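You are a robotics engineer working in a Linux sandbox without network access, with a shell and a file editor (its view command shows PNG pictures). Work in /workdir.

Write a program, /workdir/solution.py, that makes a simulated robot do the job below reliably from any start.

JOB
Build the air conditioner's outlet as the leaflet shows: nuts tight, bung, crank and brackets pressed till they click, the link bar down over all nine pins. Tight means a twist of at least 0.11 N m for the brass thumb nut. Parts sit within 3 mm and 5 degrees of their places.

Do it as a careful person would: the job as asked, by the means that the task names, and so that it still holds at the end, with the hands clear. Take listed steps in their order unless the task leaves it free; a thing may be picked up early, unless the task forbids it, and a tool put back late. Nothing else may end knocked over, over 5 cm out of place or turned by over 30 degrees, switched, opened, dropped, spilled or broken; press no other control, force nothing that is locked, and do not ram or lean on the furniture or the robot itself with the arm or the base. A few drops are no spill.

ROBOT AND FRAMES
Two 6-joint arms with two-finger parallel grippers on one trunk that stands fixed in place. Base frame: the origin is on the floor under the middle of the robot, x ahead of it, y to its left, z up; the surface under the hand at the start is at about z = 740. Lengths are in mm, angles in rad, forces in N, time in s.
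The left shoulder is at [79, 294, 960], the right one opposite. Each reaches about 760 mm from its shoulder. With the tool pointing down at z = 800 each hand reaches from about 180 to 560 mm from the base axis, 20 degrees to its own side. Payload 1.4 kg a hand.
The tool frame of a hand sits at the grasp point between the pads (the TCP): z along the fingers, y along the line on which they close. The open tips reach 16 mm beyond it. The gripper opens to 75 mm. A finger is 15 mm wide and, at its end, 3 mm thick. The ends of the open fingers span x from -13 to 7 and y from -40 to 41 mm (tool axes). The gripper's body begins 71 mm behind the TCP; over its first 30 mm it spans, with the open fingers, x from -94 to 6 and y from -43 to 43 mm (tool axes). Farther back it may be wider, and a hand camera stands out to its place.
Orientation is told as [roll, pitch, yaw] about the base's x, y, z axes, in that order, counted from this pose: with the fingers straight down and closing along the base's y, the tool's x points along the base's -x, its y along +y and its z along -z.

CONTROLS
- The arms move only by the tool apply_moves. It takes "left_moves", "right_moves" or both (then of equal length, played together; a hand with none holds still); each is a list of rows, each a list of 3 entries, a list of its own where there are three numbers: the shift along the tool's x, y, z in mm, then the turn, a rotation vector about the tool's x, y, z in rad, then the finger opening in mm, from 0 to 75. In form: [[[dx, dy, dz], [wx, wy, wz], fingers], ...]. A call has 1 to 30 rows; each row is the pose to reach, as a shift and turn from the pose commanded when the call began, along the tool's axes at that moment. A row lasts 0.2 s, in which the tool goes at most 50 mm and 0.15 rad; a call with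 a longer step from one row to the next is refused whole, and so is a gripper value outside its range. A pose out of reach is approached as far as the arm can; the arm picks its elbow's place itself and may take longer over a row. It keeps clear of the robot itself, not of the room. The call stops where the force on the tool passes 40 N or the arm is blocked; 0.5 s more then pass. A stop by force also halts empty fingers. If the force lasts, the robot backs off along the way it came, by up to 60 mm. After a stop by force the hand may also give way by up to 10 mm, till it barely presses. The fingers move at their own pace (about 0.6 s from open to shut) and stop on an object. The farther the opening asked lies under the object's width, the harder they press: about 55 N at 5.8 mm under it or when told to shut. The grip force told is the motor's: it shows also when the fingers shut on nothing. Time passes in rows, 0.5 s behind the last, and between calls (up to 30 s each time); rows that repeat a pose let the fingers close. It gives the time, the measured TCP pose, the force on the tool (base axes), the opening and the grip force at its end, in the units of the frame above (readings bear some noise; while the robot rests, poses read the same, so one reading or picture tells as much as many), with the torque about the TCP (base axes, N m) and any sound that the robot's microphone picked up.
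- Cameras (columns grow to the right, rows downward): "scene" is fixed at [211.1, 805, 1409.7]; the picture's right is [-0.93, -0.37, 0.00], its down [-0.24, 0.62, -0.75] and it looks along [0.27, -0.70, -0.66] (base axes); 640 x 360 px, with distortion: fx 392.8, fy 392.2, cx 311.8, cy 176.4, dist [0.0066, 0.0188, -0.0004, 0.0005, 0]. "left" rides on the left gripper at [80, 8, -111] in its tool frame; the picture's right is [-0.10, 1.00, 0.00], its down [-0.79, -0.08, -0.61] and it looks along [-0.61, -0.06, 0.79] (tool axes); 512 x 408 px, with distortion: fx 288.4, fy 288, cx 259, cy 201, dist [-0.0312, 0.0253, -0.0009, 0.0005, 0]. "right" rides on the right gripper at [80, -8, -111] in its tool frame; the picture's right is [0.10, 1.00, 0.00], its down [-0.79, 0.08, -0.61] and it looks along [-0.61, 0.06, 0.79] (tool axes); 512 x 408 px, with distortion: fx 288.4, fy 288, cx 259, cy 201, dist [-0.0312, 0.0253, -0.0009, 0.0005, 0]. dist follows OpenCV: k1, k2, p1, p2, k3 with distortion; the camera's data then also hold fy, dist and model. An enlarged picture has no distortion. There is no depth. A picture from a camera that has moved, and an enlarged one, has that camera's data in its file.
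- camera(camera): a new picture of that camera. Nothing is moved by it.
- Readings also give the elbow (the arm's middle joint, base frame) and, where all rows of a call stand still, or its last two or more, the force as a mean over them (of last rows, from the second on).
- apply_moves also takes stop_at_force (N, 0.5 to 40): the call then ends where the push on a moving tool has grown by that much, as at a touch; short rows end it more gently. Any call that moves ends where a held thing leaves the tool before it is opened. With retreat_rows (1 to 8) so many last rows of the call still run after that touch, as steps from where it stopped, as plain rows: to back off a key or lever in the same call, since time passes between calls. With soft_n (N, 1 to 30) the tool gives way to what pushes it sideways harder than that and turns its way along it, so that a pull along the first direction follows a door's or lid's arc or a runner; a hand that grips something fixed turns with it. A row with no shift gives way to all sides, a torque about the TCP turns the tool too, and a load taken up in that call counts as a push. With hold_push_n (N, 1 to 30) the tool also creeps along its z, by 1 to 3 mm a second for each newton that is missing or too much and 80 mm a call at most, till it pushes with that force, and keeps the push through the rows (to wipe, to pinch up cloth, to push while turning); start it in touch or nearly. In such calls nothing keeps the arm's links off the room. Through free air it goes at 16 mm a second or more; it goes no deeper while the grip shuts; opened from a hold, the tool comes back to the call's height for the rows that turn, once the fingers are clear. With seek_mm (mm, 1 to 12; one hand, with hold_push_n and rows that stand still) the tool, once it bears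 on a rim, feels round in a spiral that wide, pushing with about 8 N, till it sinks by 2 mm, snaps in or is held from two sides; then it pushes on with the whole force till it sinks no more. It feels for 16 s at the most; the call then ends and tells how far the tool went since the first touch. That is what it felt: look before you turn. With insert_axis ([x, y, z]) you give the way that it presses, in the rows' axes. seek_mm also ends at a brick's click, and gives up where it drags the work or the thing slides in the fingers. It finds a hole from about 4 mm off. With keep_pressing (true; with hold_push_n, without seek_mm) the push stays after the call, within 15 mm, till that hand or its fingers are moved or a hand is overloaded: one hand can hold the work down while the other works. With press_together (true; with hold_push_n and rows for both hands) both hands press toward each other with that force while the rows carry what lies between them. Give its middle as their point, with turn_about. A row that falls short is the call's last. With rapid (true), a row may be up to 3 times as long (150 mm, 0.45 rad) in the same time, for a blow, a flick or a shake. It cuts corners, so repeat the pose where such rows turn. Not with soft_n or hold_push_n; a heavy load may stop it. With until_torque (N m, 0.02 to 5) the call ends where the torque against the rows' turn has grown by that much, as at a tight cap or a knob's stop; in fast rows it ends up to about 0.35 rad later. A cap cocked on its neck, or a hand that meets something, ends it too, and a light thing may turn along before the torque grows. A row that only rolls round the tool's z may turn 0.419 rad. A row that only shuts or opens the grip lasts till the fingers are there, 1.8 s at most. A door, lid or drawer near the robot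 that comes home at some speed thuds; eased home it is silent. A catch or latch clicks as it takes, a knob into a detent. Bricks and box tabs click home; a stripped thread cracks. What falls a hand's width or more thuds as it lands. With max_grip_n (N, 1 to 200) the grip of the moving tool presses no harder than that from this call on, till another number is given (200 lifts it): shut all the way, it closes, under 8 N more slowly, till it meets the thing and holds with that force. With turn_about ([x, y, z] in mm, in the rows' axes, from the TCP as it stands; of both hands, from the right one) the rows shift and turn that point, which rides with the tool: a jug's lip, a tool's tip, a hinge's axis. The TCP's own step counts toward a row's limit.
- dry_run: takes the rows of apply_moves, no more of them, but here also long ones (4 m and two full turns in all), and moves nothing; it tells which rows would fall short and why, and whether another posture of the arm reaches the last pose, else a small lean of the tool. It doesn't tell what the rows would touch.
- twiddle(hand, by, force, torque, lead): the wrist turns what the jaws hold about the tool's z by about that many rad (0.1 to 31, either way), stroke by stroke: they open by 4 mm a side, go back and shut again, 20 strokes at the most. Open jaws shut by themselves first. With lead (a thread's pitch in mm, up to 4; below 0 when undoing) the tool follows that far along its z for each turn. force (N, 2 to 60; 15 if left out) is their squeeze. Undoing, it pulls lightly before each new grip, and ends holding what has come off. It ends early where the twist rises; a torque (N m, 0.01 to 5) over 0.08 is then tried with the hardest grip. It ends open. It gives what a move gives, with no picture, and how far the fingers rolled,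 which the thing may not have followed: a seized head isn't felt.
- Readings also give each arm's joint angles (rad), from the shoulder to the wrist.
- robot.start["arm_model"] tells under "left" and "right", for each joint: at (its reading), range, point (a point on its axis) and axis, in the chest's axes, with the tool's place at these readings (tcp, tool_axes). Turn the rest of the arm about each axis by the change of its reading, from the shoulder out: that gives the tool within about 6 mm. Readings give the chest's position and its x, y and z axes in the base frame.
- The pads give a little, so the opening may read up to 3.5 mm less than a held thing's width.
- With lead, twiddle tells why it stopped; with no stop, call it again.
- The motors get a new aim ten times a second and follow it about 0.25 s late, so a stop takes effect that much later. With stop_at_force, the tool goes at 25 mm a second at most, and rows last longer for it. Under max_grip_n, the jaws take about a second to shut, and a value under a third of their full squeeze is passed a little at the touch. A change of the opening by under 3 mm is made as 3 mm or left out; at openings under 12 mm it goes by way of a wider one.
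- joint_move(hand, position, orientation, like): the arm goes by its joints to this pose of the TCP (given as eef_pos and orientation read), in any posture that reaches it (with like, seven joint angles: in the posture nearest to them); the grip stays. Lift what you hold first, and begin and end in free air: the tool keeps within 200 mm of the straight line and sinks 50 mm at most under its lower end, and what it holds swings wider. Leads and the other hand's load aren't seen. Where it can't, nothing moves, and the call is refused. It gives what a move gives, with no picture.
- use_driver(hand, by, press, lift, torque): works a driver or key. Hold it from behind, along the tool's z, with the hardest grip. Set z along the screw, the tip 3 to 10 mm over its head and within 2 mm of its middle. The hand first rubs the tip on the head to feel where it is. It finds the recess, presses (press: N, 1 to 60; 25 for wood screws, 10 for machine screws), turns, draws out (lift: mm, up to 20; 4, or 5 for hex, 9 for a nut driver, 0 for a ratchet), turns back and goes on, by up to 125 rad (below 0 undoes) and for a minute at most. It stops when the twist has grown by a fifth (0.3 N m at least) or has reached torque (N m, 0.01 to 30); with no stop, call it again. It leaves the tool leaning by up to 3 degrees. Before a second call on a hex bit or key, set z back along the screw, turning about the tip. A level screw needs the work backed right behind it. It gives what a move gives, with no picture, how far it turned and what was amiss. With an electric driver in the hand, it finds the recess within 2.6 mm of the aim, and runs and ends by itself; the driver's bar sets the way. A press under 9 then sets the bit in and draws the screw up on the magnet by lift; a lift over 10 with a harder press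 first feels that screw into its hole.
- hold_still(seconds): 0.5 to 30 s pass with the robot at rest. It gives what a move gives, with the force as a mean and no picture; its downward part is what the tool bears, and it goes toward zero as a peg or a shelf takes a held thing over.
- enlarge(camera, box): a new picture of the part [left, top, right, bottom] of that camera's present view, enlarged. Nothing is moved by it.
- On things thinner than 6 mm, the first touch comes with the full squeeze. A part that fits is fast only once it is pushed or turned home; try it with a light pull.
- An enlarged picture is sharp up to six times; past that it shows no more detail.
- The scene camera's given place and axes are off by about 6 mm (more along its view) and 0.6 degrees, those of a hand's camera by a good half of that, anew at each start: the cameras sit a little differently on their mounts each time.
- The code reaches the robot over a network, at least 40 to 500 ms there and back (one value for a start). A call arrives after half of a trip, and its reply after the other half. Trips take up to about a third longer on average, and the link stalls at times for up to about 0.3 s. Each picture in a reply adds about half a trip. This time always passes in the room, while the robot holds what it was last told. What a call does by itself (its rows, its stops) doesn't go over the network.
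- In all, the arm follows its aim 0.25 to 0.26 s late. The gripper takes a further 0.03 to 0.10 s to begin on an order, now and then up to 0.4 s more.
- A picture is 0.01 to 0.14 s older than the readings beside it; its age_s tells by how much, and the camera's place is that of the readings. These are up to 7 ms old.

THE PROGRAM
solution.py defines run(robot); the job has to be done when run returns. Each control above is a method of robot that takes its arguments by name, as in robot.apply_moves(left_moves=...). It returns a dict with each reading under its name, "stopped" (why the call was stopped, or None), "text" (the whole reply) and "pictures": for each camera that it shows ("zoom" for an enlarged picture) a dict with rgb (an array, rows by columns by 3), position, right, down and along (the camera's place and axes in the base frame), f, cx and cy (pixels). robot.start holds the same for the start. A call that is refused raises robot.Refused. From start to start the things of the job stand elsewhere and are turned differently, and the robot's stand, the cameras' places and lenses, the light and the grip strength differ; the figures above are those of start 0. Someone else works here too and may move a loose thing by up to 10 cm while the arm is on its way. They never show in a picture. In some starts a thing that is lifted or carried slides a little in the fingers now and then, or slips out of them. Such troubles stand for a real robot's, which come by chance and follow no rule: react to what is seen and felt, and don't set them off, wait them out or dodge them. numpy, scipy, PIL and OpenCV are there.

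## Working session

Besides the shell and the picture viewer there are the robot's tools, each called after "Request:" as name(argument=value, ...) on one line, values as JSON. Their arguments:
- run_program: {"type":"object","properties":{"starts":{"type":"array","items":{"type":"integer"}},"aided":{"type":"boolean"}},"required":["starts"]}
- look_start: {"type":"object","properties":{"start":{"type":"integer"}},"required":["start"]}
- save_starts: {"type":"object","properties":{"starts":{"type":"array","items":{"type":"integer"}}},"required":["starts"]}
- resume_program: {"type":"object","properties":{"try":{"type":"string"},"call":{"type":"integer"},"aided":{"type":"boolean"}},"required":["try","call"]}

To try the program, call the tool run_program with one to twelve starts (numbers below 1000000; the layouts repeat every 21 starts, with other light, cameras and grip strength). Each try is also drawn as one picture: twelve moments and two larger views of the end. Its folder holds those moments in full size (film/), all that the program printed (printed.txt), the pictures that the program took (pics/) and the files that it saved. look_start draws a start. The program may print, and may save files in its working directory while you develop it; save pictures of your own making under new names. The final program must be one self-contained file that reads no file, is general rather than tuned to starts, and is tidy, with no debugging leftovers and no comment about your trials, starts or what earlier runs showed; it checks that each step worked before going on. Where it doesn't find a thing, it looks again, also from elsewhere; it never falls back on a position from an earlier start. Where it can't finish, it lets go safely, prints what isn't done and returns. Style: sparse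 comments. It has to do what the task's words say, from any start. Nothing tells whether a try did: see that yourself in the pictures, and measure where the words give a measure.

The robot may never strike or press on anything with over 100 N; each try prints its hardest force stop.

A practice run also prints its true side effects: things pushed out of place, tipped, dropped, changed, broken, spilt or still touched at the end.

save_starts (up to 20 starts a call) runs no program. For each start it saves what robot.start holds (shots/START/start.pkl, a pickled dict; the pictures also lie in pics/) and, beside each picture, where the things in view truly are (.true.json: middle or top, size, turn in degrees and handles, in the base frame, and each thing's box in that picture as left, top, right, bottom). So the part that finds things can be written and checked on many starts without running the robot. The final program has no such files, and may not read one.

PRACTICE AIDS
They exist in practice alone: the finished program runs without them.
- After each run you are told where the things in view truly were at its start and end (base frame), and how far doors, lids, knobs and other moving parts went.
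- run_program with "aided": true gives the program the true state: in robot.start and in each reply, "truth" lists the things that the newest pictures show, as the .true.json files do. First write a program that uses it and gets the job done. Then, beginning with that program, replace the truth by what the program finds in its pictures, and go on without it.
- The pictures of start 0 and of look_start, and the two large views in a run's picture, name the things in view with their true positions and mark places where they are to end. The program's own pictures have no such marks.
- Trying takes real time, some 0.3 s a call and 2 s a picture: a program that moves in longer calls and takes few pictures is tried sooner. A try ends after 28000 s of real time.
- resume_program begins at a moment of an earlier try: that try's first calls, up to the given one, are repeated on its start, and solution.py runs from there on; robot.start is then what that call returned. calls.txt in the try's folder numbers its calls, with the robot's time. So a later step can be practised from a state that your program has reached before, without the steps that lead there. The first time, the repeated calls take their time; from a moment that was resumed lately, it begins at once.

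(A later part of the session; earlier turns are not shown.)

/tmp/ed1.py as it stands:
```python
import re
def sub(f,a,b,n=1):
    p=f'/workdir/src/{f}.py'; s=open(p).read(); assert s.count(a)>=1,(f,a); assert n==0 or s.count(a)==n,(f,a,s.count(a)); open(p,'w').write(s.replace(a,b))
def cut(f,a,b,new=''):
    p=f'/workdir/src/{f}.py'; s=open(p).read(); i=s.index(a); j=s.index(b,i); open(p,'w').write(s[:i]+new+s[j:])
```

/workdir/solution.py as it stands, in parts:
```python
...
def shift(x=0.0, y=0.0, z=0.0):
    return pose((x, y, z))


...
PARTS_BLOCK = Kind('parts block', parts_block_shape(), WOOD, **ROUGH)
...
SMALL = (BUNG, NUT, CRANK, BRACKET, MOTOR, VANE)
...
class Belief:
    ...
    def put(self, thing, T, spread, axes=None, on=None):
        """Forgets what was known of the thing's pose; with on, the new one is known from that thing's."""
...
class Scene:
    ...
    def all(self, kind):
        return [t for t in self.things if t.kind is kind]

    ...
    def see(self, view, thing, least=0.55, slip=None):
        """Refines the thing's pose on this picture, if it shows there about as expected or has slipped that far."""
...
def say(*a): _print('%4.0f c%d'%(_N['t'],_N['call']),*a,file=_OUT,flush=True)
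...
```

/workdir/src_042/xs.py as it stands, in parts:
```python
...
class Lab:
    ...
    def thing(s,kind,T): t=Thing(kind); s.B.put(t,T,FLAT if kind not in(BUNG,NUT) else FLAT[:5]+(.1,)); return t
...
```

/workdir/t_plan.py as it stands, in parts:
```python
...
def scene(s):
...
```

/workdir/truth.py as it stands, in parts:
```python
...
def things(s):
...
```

```bash
cd /workdir; sed -n 330,800p src/job.py
```

```text
        seated = site.anchor is self.scene.base
        clicks = seated and kind in CLICKING
        last = SNAP_TRAVEL[kind] if clicks else LEFT_AT[kind] - 0.7 if seated else 0.3
        nudge = np.zeros(2)

        def goal(rise=0.0, aside=0.0):
            return shift(*nudge + aside) @ self.planner.world(site) @ shift(z=rise) @ onto

        def aim(*how):
            return goal(*how) @ inv(thing.T)

        def possible():
            return self.planner.possible(arm, aim(0 if clicks else last, -nudge), 1.3 if clicks else 3.5)

        def depth():
            """How far the part has gone in, and how it lies beside the hole."""
            with self.belief.trial():
                self.belief.loosen(site.anchor, (2, 2, 3, 1, 1, 1), goal()[:3, 3])
                self.watch(arm, site.anchor, goal(), True)
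                T = arm.pose() @ thing.T
                return entry - misfit(kind, T, goal())[1], (T - goal())[:2, 3] + nudge

        def arrive():
            for _ in range(2):
                if not possible():
                    raise Trouble('the %s does not get to its place as it is held' % kind.name)
                self.travel(arm, raised(aim(), entry + 25))
                if not site.anchor or self.sight(arm, site.anchor):
                    return
            raise Trouble('the %s does not lie as it did' % site.anchor.kind.name)

        arrive()
        self.watch(arm, site.anchor, goal())
        if not entry:
            self.hover(arm, raised(aim(), 8), 8)
            self.watch(arm, site.anchor, goal())
            return arm.line(raised(aim(), -0.7), 1.5, 3)
        presses = 0
        for tries, (along, aside) in enumerate(NUDGES):
            if presses == 3 or not possible():
                break
            ray = unit((goal() - aim() @ self.belief.mount(arm.hand))[:2, 3])
            across = vec(-ray[1], ray[0])
            nudge = (0.5 - along if kind is BUNG else along) * ray + aside * across
            for _ in range(3):
                command = arm.aim(aim(entry + 3))
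                self.hover(arm, aim(entry + 3))
                self.watch(arm, site.anchor, goal(), tries > 0)
                if gap(command, arm.aim(aim(entry + 3)))[0] < 1.5 and misfit(kind, arm.pose() @ thing.T, goal())[0] < 2:
                    break
            if tries:
                arm.play([arm.aim(aim(entry + rise, aside)) for aside, rise in SPIRAL])
            dip = 5 if kind in SMALL else 8
            arm.line(aim(entry - dip), 1.5, 3)
            sunk, beside = depth()
            # The bung only enters its hole under a push, so it must be seen to stand right over it.
            centred = np.linalg.norm(beside - nudge) < 2.5 and abs(beside @ across) < 0.5 + 0.15 * tries
            inside = sunk > 3 or clicks and kind is BUNG and sunk > 0.3 and centred
            if not inside and sunk > 1.2:
                arm.line(aim(entry - dip - 2.5), 1.5, 3)
                inside = depth()[0] > max(3.5, sunk + 1.2)
            if inside:
                arm.line(aim(last), 2, 3)
                if not clicks or self.press(arm) or depth()[0] > 3.2:
                    return
                presses += 1
            self.go(arm, aim(entry + 6), 3)
            self.hover(arm, arm.spun(aim(entry + 12), 0.006), 3)
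            if not self.sight(arm, site.anchor):
                arrive()
        raise Trouble('the %s does not go in' % kind.name)

    @staticmethod
    def press(arm):
        thing = arm.held
        thing.fast = arm.press((arm.pose() @ thing.T)[:3, 3], 35, SNAP_TRAVEL[thing.kind] + 1)
        return thing.fast

    def leave(self, arm, leg):
        thing, site = arm.held, leg.site
        self.place(arm, site, leg.onto)
        self.release(arm, leg.last_clear)
        thing.lodged = site.entry > 0
        if thing.lodged:
            T = self.planner.world(site)
            self.belief.put(thing, T @ leg.onto, (0.5, 0.5, 0.4, 0.4, 0.4, 2), T, site.anchor)

    def put_down(self, arm, leg, home, spare_seats):
        """Leaves the held part in a safe place, or else on what lies under it."""
        for refuge in self.planner.refuges(arm, leg, home, spare_seats):
            with contextlib.suppress(Trouble):
                return self.leave(arm, refuge)
            if not arm.held:
                return
        self.lower(arm, leg.first_clear)

    def lower(self, arm, clear):
        relief, T = self.planner.relief(), arm.pose()
        height = min(relief.over(apply(T @ arm.held.T, arm.held.kind.shape.points), 0),
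                     relief.room(T[None], arm.width)[0])
        arm.line(raised(T, -max(height, 0)), 4, 3)
        self.release(arm, clear)

    def carry(self, thing, leg, spare_seats):
        """One pick and place; a part that sticks half way in is not lifted but pressed again."""
        arm, home = self.use(leg.hand), self.planner.home(thing)
        x, y, z = (thing.T - self.planner.world(leg.site))[:3, 3]
        clicks = thing.kind in CLICKING and leg.site.anchor is self.scene.base
        sticks = clicks and math.hypot(x, y) < 3 and z < leg.site.entry - 2.5
        try:
            self.grasp(arm, thing, leg)
            if sticks:
                self.press(arm)
                self.release(arm, leg.first_clear)
            else:
                self.lift(arm, leg)
                self.leave(arm, leg)
        except Trouble:
            self.planner.shun(leg)
            if arm.held:
                self.put_down(arm, leg, home, spare_seats)
            raise

    def drag(self, thing):
        """Sets a fingertip on the thing and draws it over the table, if there is a way to."""
        plan = self.planner.pull(thing, self.planner.shifts(thing))
        if plan is None:
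            return False
        hand, opening, T, stroke = plan
        arm, touch = self.use(hand), inv(thing.T) @ T
        arm.fingers(opening)
        self.travel(arm, raised(T, 25))
        for rise in (10, 3):
            self.scene.see(arm.look(surroundings(thing.kind, thing.T, 15), 4), thing)
            self.hover(arm, raised(thing.T @ touch, rise))
        T = raised(thing.T @ touch, -6)
        if arm.line(T, 2, 4):
            arm.line(pose(stroke) @ T, 3, 4)
        arm.line(raised(arm.pose(), 30), 5, 2)
        self.lost[thing.kind].append(thing.middle() + stroke / 2)
        self.scene.forget(thing)
        return True

    def slide(self, far):
        """Takes hold of the base and slides it that much nearer, if there is a way to."""
        base, plan = self.scene.base, self.planner.haul(far)
        if plan is None:
            return False
        hand, G, width = plan
        arm, opening = self.use(hand), self.planner.opening(base, base.T @ G, width)
        arm.fingers(opening)
        self.travel(arm, raised(base.T @ G, 45))
        for rise in (18, 0):
            if not self.sight(arm, base):
                raise Trouble('the base does not lie as it did')
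            self.hover(arm, raised(base.T @ G, rise))
        self.hit(arm, base.T @ G)
        arm.fingers(0, max_grip_n=200)
        goal = T = shift(-far) @ base.T @ G
        for _ in range(3 * (abs(arm.width - width) < 4)):
            if not arm.line(T, 3, 4) or gap(goal, arm.pose())[0] < 2.5:
                break
            T = shift(*np.clip(goal - arm.pose(), -8, 8)[:2, 3]) @ T
        if abs(arm.width - width) < 4:
            self.belief.put(base, shift(*(arm.pose() - base.T @ G)[:2, 3]) @ base.T, (5, 5, 0.2, 0.05, 0.05, 3))
        arm.line(arm.pose(), 3, 3)
        arm.fingers(opening, 2)
        arm.line(raised(arm.pose(), 45), 6, 2)
        self.sight(arm, base)
        self.survey(doubted=(RACK, BAR, LOUVRE))
        return True

    def make_room(self):
        """The base is best moved while it is still bare; the rack that it pushes along must stay near its place."""
        nearest = max((rack.T[0, 3] + RACK.high[1] + BASE.high[1] - 40 for rack in self.scene.all(RACK)), default=0)
        for spare in (32, 0, 0, 0):
            try:
                far = min(self.planner.late_shortfall(spare) + 8, self.scene.base.T[0, 3] - nearest)
                if far <= 8 or not self.slide(far):
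                    return
            except Trouble as trouble:
                print('again:', trouble)

    def way_out(self, thing, goal, spare_seats):
        """Where no usual grip serves: the leg of a rougher one, or None once base or part has been drawn nearer."""
        far = self.planner.shortfall(thing, goal)
        if far and self.slide(far + 8):
            return None
        leg = thing.kind in SMALL and self.planner.rough_leg(thing)
        if not leg and self.drag(thing):
            return None
        leg = leg or self.planner.leg(thing, goal, spare_seats, give=6.0)
        if leg is None:
            self.survey(doubted=(RACK, VANE_BLOCK, PARTS_BLOCK))
            raise Trouble('no grip reaches the %s and its place' % thing.kind.name)
        return leg

    # ------------------------------------------------------------ nuts

    def tighten(self, nut, seat):
        """Runs the nut down in light strokes, then draws it tight."""
        base = self.scene.base
        plan = self.planner.stroke(nut, apply(base.T @ seat, (0, 0, NUT_GRIP)))
        if plan is None:
            raise Trouble('there is no room to turn the nut')
        hand, pitch, pad, first, last = plan
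        arm, height = self.use(hand), (nut.seat - seat)[2, 3]

        def stud():
            return (base.T @ seat)[:2, 3]

        def grip(yaw, at, lower=0.0):
            return aimed((*at, TABLE + seat[2, 3] + height + NUT_GRIP - lower), yaw, pitch) @ pose(-pad)

        def sweep(a, b, step):
            return np.linspace(a, b, math.ceil(abs(a - b) / step) + 1)[1:]

        def sight():
            nonlocal height
            if not self.sight(arm, base):
                raise Trouble('the base does not lie as it did')
            sits = self.read_seat(arm, nut, raised(seat, height))
            self.belief.forget(nut)
            if sits is not None:
                height = (sits - seat)[2, 3]
            nut.seat = raised(seat, height)

        def let_go():
            arm.fingers(NUT_OPENING, 2)
            arm.line(raised(arm.pose(), 30), 8, 2)

        def seize(around):
            """Shuts the fingers lightly on the nut; they come down anew unless they are around it already."""
            for _ in range(3):
                if not around:
                    self.travel(arm, raised(grip(first, stud()), 25), NUT_OPENING)
                    sight()
                self.hover(arm, grip(first, stud()), 5)
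                sight()
                if gap(arm.pose(), grip(first, stud()))[0] < 5:
                    self.hit(arm, grip(first, stud()))
                    if arm.fingers(0, max_grip_n=20) and 16.3 < arm.width < 20.5:
                        return
                let_go()
                around = False
            raise Trouble('the fingers did not close on the nut')

        def swung(since):
            return abs(wrap(heading(base.T) - since)) > 2.5 * DEG

        def wrench(yaws, at):
            """Turns on with the hardest grip, leaning on the nut to hold the base; says whether it came tight."""
            def leaning(yaw, push):
                q = joints(hand, arm.aim(grip(yaw, at)))
                torque = push * arm.leverage(q, vec(*at, TABLE + seat[2, 3]))
                return forward(hand, q + torque * (1 / STIFFNESS + self.belief.flex(hand)))

            before = heading(base.T)
            arm.fingers(0, max_grip_n=200)
            arm.play([leaning(yaws[0], push) for push in np.linspace(2, LEAN, 8)])
            arm.play([leaning(yaw, LEAN) for yaw in yaws], until_torque=TIGHT)
            tight = 'torque grew' in arm.reply['text'] or arm.reply[hand + '_ft_torque'][2] > 1.7 * TIGHT
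            arm.line(arm.pose(), 3, 3)
            let_go()
            self.sight(arm, base)
            return tight or swung(before)

        at, drift, facing, spans = None, np.zeros(2), heading(base.T), []
        for _ in range(int(3600 / (first - last)) + 8):
            seize(at is not None)
            if at is not None:
                # A stroke that dragged the base is steered the other way next time; one that swung it met a snug nut.
                drift = np.clip(drift + 0.6 * (stud() - at), -3, 3)
                spans = spans or list(WRENCHES) * bool(swung(facing) and height < SNUG_AT)
            at, facing, now = stud(), heading(base.T), first
            if not spans:
                free = arm.play([arm.aim(grip(yaw, at - drift * (first - yaw) / (first - last), (first - yaw) / 360))
                                 for yaw in sweep(first, last, 7)], until_torque=TIGHT / 2)
                now = first - wrap(first - heading(arm.pose() @ DOWN) / DEG - 90, 360) - 90
                height -= (first - now) / 360
                spans = list(WRENCHES) * bool(not free and height < SNUG_AT)
            if spans and (now == first or now - spans[0] > last):
                nut.fast, at = wrench(sweep(now + 1.5, max(now - spans.pop(0), last), 1.5), at), None
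                if nut.fast:
                    return
            else:
                arm.fingers(NUT_OPENING)
                arm.play([arm.aim(grip(yaw, stud())) for yaw in sweep(now, first, 7.5)])
        raise Trouble('the nut does not come tight')

    # ------------------------------------------------------------ steps

    def occupant(self, task):
        seated = [t for t in self.scene.all(task.kind) if t.seat is not None]
        return next((t for t in seated if gap(t.seat, task.seat)[0] < 12), None)

    def done(self, task):
        thing = self.occupant(task)
        return thing is not None and (thing.fast or task.kind not in CLICKING + (NUT,))

    def target(self, task):
        """The task's seat; the crank's follows the motor, which has some play on its studs."""
        motor = self.occupant(TASKS[1])
        if task.kind is CRANK and motor:
            self.settle(nearest_hand(motor.middle()), motor, motor.seat, motor.seat)
            return shift(*motor.seat[:2, 3], task.seat[2, 3])
        return task.seat

    def settle(self, hand, thing, guess, seat, trusting=False):
        """Measures a part on the base and counts it as fitted or loose; a hidden one may be trusted to sit."""
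        thing.seat = guess
        sits = self.measure(hand, thing, guess, seat)
        bolted = thing.kind is MOTOR and any(nut.fast for nut in self.scene.all(NUT))
        sure = thing.fast or bolted or trusting and sits is None
        if not sure and (sits is None or thing.kind in CLICKING or not in_place(thing.kind, sits, seat)):
            thing.seat, thing.lodged = None, sits is not None
            T = self.scene.base.T @ (guess if sits is None else sits)
            self.belief.put(thing, T, (1, 1, 1, 1, 1, 2), on=self.scene.base)
            raise Trouble('the %s does not sit in its place' % thing.kind.name)
        thing.seat = guess if sits is None else sits
        self.belief.forget(thing)

    def choose(self, kind, goal):
        """The loose part to take next, and a hand to look at it; parts on the base or behind it go first."""
        options = []
        for thing in self.scene.loose(kind):
            leg = self.planner.leg(thing, goal, detours=False)
            far = gap(thing.T, self.planner.world(goal))[0]
            p, base = thing.middle(), self.scene.base.T
            behind = p[0] > base[0, 3] and abs(apply(inv(base), p)[0]) < BASE.high[0]
            hand = leg.hand if leg else nearest_hand(p)
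            cost = (leg.cost if leg else 50) + far / 500 - 200 * self.scene.on_base(thing) - 100 * behind
            options.append((cost, thing, hand))
        return min(options, key=lambda o: o[0])[1:]

    def fit(self, task):
        """Brings the task's part into its place; says False if the vanes must be seen to first."""
        kind, thing, troubles = task.kind, None, 0
        goal = Site(self.target(task), self.scene.base, task.entry, 0)
        spare = [t.seat for t in TASKS if t.kind is kind and t is not task and not self.occupant(t)]
        self.planner.shunned.clear()
        for _ in range(24):
            try:
                if kind is NUT and self.occupant(task):
                    self.tighten(self.occupant(task), task.seat)
                if self.done(task) or troubles > 8:
                    break
                if kind is VANE:
                    self.uncover()
                if thing not in self.scene.things:
                    self.search(kind)
                    if not self.scene.loose(kind):
                        raise Trouble('no %s is to be seen' % kind.name)
                    thing, hand = self.choose(kind, goal)
                self.inspect(thing, hand)
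                leg = self.planner.leg(thing, goal, spare) or self.way_out(thing, goal, spare)
                if leg is None:
                    continue
                hand = leg.hand
                self.carry(thing, leg, spare)
                if leg.site is goal:
                    self.settle(hand, thing, raised(goal.T @ leg.onto, LEFT_AT[NUT] * (kind is NUT)), task.seat)
            except Trouble as trouble:
                print('again:', trouble)
                troubles += 1
                if thing and thing not in self.scene.things:
                    self.lost[kind].append(vec(*thing.middle()[:2], TABLE))
                    thing = None
                if kind is BAR and not (thing and thing.lodged) and not self.recheck(VANE):
                    return False
        if not self.done(task):
            raise Trouble('the %s could not be fitted' % kind.name)
        if all(self.occupant(t) for t in TASKS if t.kind is kind):
            for other in self.scene.loose(kind):
                self.scene.forget(other)
        return True

    def recheck(self, kind):
        """Parts that only stand in their holes may have been turned or lifted since; says whether all still sit."""
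        tasks = [t for t in TASKS if t.kind is kind]
        for task in tasks:
            thing = self.occupant(task)
            try:
                self.settle(self.busy[0], thing, thing.seat, task.seat)
            except Trouble as trouble:
                print('again:', trouble)
        return all(map(self.done, tasks))

    def uncover(self):
        """No vane is lifted while the link bar lies on them: it goes back on its rack first."""
        for bar in [t for t in self.scene.standing() if t.kind is BAR and t.middle()[2] > TABLE + 55]:
            bar.seat, bar.lodged = None, True
            self.belief.put(bar, bar.T, (2, 2, 2, 1, 1, 1), on=self.scene.base)
            self.inspect(bar, nearest_hand(bar.middle()))
            sites = self.planner.sites(self.planner.relief(bar), BAR, bar.T, ())
            legs = [leg for leg in (self.planner.leg(bar, site, detours=False, give=1.5) for site in sites) if leg]
            if not legs:
                raise Trouble('the link bar cannot be taken off')
            self.carry(bar, min(legs, key=lambda leg: leg.cost), ())

    def turn_back(self, vane, task):
        """Turns a vane straight while its pin stays in the link bar."""
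        goal = Site(task.seat, self.scene.base, task.entry, 0)
        leg = self.planner.leg(vane, goal, detours=False)
        if leg is None:
            raise Trouble('no grip reaches the vane')
        arm = self.use(leg.hand)
        self.grasp(arm, vane, leg)
        arm.line(self.planner.world(goal) @ inv(vane.T), 1.5, 6)
        self.release(arm, leg.last_clear)

    def align(self, trusting):
        """Says whether each vane's pin is in the link bar, and turns back the vanes that have been swung."""
        for task in [t for t in TASKS if t.kind is VANE]:
            vane = self.occupant(task)
            for _ in range(3):
                try:
                    if vane.seat is None:
                        self.turn_back(vane, task)
                    self.settle(self.busy[0], vane, task.seat, task.seat, trusting)
                    break
                except Trouble as trouble:
                    print('again:', trouble)
                    if not vane.lodged or gap(vane.T @ VANE_PIN, self.scene.base.T @ task.seat @ VANE_PIN)[0] > 5.5:
                        break
            if not self.done(task):
                return False
        return True

    def assemble(self):
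        """Takes the steps that are open; says whether the earlier ones have held."""
        for task in (t for t in TASKS if not self.done(t)):
            bar = task.kind is BAR
            if bar and not self.recheck(VANE) or not self.fit(task) or bar and not self.align(False):
                return False
        return self.recheck(BAR) and self.align(True)

    def retire(self):
        """Lets go of whatever the fingers still hold, and takes the hands away."""
        for arm in self.arms.values():
            if arm.held:
                self.lower(arm, arm.width)
            elif arm.opening < arm.width - 2:
                arm.fingers(arm.width + SPARES[1], 2)
        self.use(None)

    def run(self):
        try:
            self.use(None)
            self.survey(True)
            self.make_room()
            any(self.assemble() for _ in range(6))
        except Exception as trouble:
            print('stopped:', trouble)
        for task in TASKS:
            if not self.done(task):
                print('not done:', task.kind.name)
        try:
            self.retire()
        except Exception as trouble:
            print('the hands may not be clear:', trouble)


def run(robot):
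    Job(robot).run()
```

```bash
cd /workdir; cat mk.sh build.sh; ls src; cat src/e5.py; grep -n "def forget" -A14 src/belief.py; grep -n "def put" -A28 src/belief.py; tail -40 src/dbg.py
```

```text
#!/bin/bash
# ./mk.sh "{start:[steps]}"  -> debug build
python - "$1" <<'P'
import pickle,sys
only=eval(sys.argv[1] or '{}')
tab=[(pickle.load(open(f'/workdir/shots/{s%21}/start.pkl','rb')),v) for s,v in only.items()]
tab=[(st['left_eef_pos']+st['right_eef_pos'],v) for st,v in tab]
src=''.join(open(f'/workdir/src/{f}.py').read() for f in ('kin see parts belief arm scene plan job dbg '+__import__('os').environ.get('X','')).split())
if tab: src+=f"\ndef ONLY(st):\n    d,v=min(((np.abs(np.array(p)-(list(st['left_eef_pos'])+list(st['right_eef_pos']))).max(),v) for p,v in {tab}),key=lambda x:x[0])\n    return v if d<12 else None\n"
open('/workdir/solution.py','w').write(src)
P
python -m pyflakes solution.py 2>/dev/null; python -c "import ast;ast.parse(open('/workdir/solution.py').read())"
#!/bin/bash
cd /workdir/src; cat $(for f in "$@"; do echo $f.py; done) > ../solution.py
arm.py
belief.py
dbg.py
e1.py
e2.py
e3.py
e4.py
e5.py
job.py
kin.py
parts.py
plan.py
scene.py
see.py
x0.py
x1.py
x10.py
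x11.py
x12.py
x2.py
x3.py
x4.py
x5.py
x6.py
x7.py
x8.py
x9.py
xl.py
xs.py

def EXPERIMENT(J,what):
    if what=='held':
        def watch(*a,**k): raise RuntimeError('forced error with a part in the hand')
        J.watch=watch
    if what=='nut':
        play=Arm.play
        def pl(a,poses,opening=None,**how):
            if 'until_torque' in how: raise RuntimeError('forced error with the fingers on the nut')
            return play(a,poses,opening,**how)
        Arm.play=pl
114:    def forget(self, thing):
115-        if thing in self.things:
116-            self.P = np.delete(np.delete(self.P, self.slot(thing), 0), self.slot(thing), 1)
117-            self.things.remove(thing)
118-
119-    @contextlib.contextmanager
120-    def trial(self):
121-        """What is learnt meanwhile is forgotten afterwards."""
122-        x, P, things, poses = self.x.copy(), self.P.copy(), list(self.things), [t.T for t in self.things]
123-        try:
124-            yield
125-        finally:
126-            self.x, self.P, self.things = x, P, things
127-            for thing, T in zip(things, poses):
128-                thing.T = T
101:    def put(self, thing, T, spread, axes=None, on=None):
102-        """Forgets what was known of the thing's pose; with on, the new one is known from that thing's."""
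103-        if thing not in self.things:
104-            self.things.append(thing)
105-            self.P = np.pad(self.P, (0, 6))
106-        k, F = self.slot(thing), np.eye(len(self.P))
107-        F[k] = 0
108-        if on:
109-            F[k, self.slot(on)] = carried(np.eye(3), on.T[:3, 3], T[:3, 3])
110-        self.P = F @ self.P @ F.T
111-        thing.T = T
112-        self.loosen(thing, spread, axes=axes)
113-
114-    def forget(self, thing):
115-        if thing in self.things:
116-            self.P = np.delete(np.delete(self.P, self.slot(thing), 0), self.slot(thing), 1)
117-            self.things.remove(thing)
118-
119-    @contextlib.contextmanager
120-    def trial(self):
121-        """What is learnt meanwhile is forgotten afterwards."""
122-        x, P, things, poses = self.x.copy(), self.P.copy(), list(self.things), [t.T for t in self.things]
123-        try:
124-            yield
125-        finally:
126-            self.x, self.P, self.things = x, P, things
127-            for thing, T in zip(things, poses):
128-                thing.T = T
129-
_wrap(Arm,'trim',lambda a:say('      trim',(a.spun(a.read,a.ahead-a.lead)-a.sent)[:3,3],'%.1f'%(gap(a.read,a.sent)[1]/DEG)))
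_wrap(Job,'read_seat',None,lambda r,J,a,t,g:say(' measure',t.kind.name,*([None] if r is None else (r[:3,3],Rotation.from_matrix(r[:3,:3]).as_euler('zyx',True)[::-1])),'ray',unit(apply(inv(J.scene.base.T)@a.pose(),(80,0,-111))-g[:3,3])*10,'base',J.scene.base.T[:2,3],'%.1f'%(heading(J.scene.base.T)/DEG)))
_wrap(Planner,'stroke',None,lambda r,*a:say(' stroke',r))
_wrap(Arm,'press',lambda *a:_N.update(press=1),lambda *a:_N.update(press=0))
_wrap(Job,'put_down',lambda *a:say(' put_back'))
_wrap(Planner,'refuges',None,lambda r,P,*a:say(' refuges',[(_p(P.world(l.site)),l.site.entry,round(l.cost,1)) for l in r]))
_wrap(Planner,'haul',None,lambda r,P,far:say(' haul',far,r and (r[0],_p(P.scene.base.T@r[1]),r[2])))
_wrap(Job,'slide',lambda *a:_N.update(press=1),lambda *a:_N.update(press=0))
_wrap(Job,'survey',lambda *a:_N.update(press=0))
_wrap(Job,'watch',None,lambda r,J,a,an,g,*_:say('     at',(a.pose()@a.held.T-g)[:3,3],Rotation.from_matrix((a.pose()@a.held.T@inv(g))[:3,:3]).as_rotvec()/DEG,'F',a.force))
_misfit=misfit
def misfit(k,T,g):
    r=_misfit(k,T,g); say('   misfit',np.array(r)); return r
_play=Arm.play
def _pl(a,poses,opening=None,**how):
    r=_play(a,poses,opening,**how)
    if 'until_torque' in how: say('   turn',how,r,len(poses),'F',a.force,'M',a.reply[a.hand+'_ft_torque'],'w',a.width,a.reply[a.hand+'_grip_force'],'yaw%.0f'%(heading(a.pose()@DOWN)/DEG))
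    return r
Arm.play=_pl
def run(robot):
    J=_N['job']=Job(robot)
    only=ONLY(robot.start) if 'ONLY' in globals() else None
    if only and isinstance(only[0],str): EXPERIMENT(J,only[0]); only=only[1:]
    if only:
        keep=[id(z) for i in only for z in STEPS[i][1]]; fit0=J.fit; J.fit=lambda t: fit0(t) if id(t.seat) in keep else True; rc=J.recheck; J.recheck=lambda k: rc(k) if {4,5,6}<=set(only) else True; al=J.align; J.align=lambda k: al(k) if {4,5,6}<=set(only) else True
    try: J.run()
    except _TimeUp: print('TIME UP')
    except Exception: say(_tb.format_exc()); _print(_tb.format_exc()[-300:])
    _pk.dump(_FITS,open('fits.pkl','wb')); say('scales',J.belief.x[84:]*100)
    say('END cpu%.0f'%_time.process_time())
_leg=Planner.leg
_wrap(Planner,'shortfall',lambda *a:_N.update(nodump=1),lambda r,*a:(say(' shortfall',r),_N.update(nodump=0)))
_wrap(Planner,'pull',None,lambda r,P,t,m:say(' pull',t.kind.name,len(m),r and (r[0],r[1],_p(r[2]),r[3])))
_wrap(Job,'drag',lambda *a:_N.update(press=1),lambda *a:_N.update(press=0))
_wrap(Job,'search',lambda J,k:J.scene.missing(k) and say(' search',k.name),None)
def _lg(P,thing,goal,spare=(),detours=True,give=0):
    r=_leg(P,thing,goal,spare,detours,give)
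    if r is None and detours and not _N.get('nodump'): _pk.dump((P.belief.x,[(t.kind.name,t.T,t.seat,t is thing) for t in P.scene.things],P.scene.bare,P.scene.strange,P.scene.outline,goal.T),open('nogrip%d.pkl'%_N['call'],'wb'))
    return r
Planner.leg=_lg
```

```bash
cd /workdir; cat /tmp/bash_jobs.1000/d1a748170163/rc 2>/dev/null; sort /tmp/sv2.txt | grep -E "start(13[89]|14[0-2])" | cut -c1-200; cat /tmp/wrap.py | head -30
```

```text
import tokenize,io,ast,sys
LIM=120
def breaks(src,ln):
    """candidates (col, depth, indent) inside brackets on line ln"""
    stack=[]; out=[]; toks=list(tokenize.generate_tokens(io.StringIO(src).readline))
    for i,t in enumerate(toks):
        if t.start[0]==ln and stack and toks[i-1].end[0]==ln:
            p=toks[i-1]; kind=None
            if t.type==tokenize.NAME and t.string=='for': kind=0
            elif t.type==tokenize.NAME and t.string in('if','or'): kind=.5
            elif t.type==tokenize.NAME and t.string in('else','and'): kind=1
            elif p.string==',' and t.string not in ')]}': kind=.7
            elif p.string in('+','-','|','&') and p.type==tokenize.OP and t.start[1]>p.end[1]: kind=1.5
            elif p.string in('*','@','/') and p.type==tokenize.OP and t.start[1]>p.end[1]: kind=2.5
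            if kind is not None: out.append((t.start[1],len(stack)*3+kind,stack[-1]))
        if t.type==tokenize.OP and t.string in '([{': stack.append(t.end[1])
        elif t.type==tokenize.OP and t.string in ')]}': stack.pop()
    return out
for f in 'kin see parts belief arm scene plan job'.split():
    p=f'/workdir/src/{f}.py'; src=open(p).read(); ref=ast.dump(ast.parse(src)); L=src.split('\n'); i=0
    while i<len(L):
        l=L[i]
        if len(l)>LIM:
            src='\n'.join(L); C=[(w,-c,ind) for c,w,ind in breaks(src,i+1) if c-1<=LIM and ind+len(l)-c<=LIM and c-ind>12]
            if C and min(C)[0]<7.6:
                w,c,ind=min(C); c=-c; L[i:i+1]=[l[:c].rstrip(),' '*ind+l[c:]]
                if '-v' in sys.argv: print(L[i]); print(L[i+1])
            else: print('HAND',f,i+1,l)
        i+=1
    src='\n'.join(L); assert ast.dump(ast.parse(src))==ref
```

```bash
cd /workdir; python - <<'P'
exec(open('/tmp/ed1.py').read())
sub('scene',"""        if thing in self.things:
            self.things.remove(thing)

    def standing""","""        if thing in self.things:
            self.things.remove(thing)
        if thing.kind is PARTS_BLOCK:
            self.right_way = 0.0

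    def standing""")
P
cat > src/e6.py <<'E'

def EXPERIMENT(J,what):
    room=J.make_room; sv=J.survey; see=J.scene.see; st={'blind':False}
    def mr():
        room()
        b=J.scene.all(PARTS_BLOCK)[0]; T=shift(0,-18)@b.T
        J.belief.put(b,T,(0.5,0.5,0.2,0.05,0.05,0.3)); say('EXP block shifted',T[:3,3]); st['blind']=what=='off2'
    def see2(view,thing,least=0.55,slip=None):
        return see(view,thing,least,None if st['blind'] and thing.kind is PARTS_BLOCK else slip)
    def sv2(*a,**k):
        if k.get('doubted'): st['blind']=False
        r=sv(*a,**k); say('EXP after survey',[(t.kind.name,t.T[:3,3].round()) for t in J.scene.things if t.kind not in SMALL]); return r
    J.make_room=mr; J.scene.see=see2; J.survey=sv2
E
python /tmp/wrap.py -v; ./build.sh kin see parts belief arm scene plan job; python /tmp/unused.py; wc solution.py; X=e6 ./mk.sh "{6:['off',0,1,2],7:['off2',0,1,2]}"; rm -rf src_043; cp -r src src_043; sort /tmp/sv2.txt | wc -l
```

```text
attrs never read set()
  3100  19705 156215 solution.py
32
```

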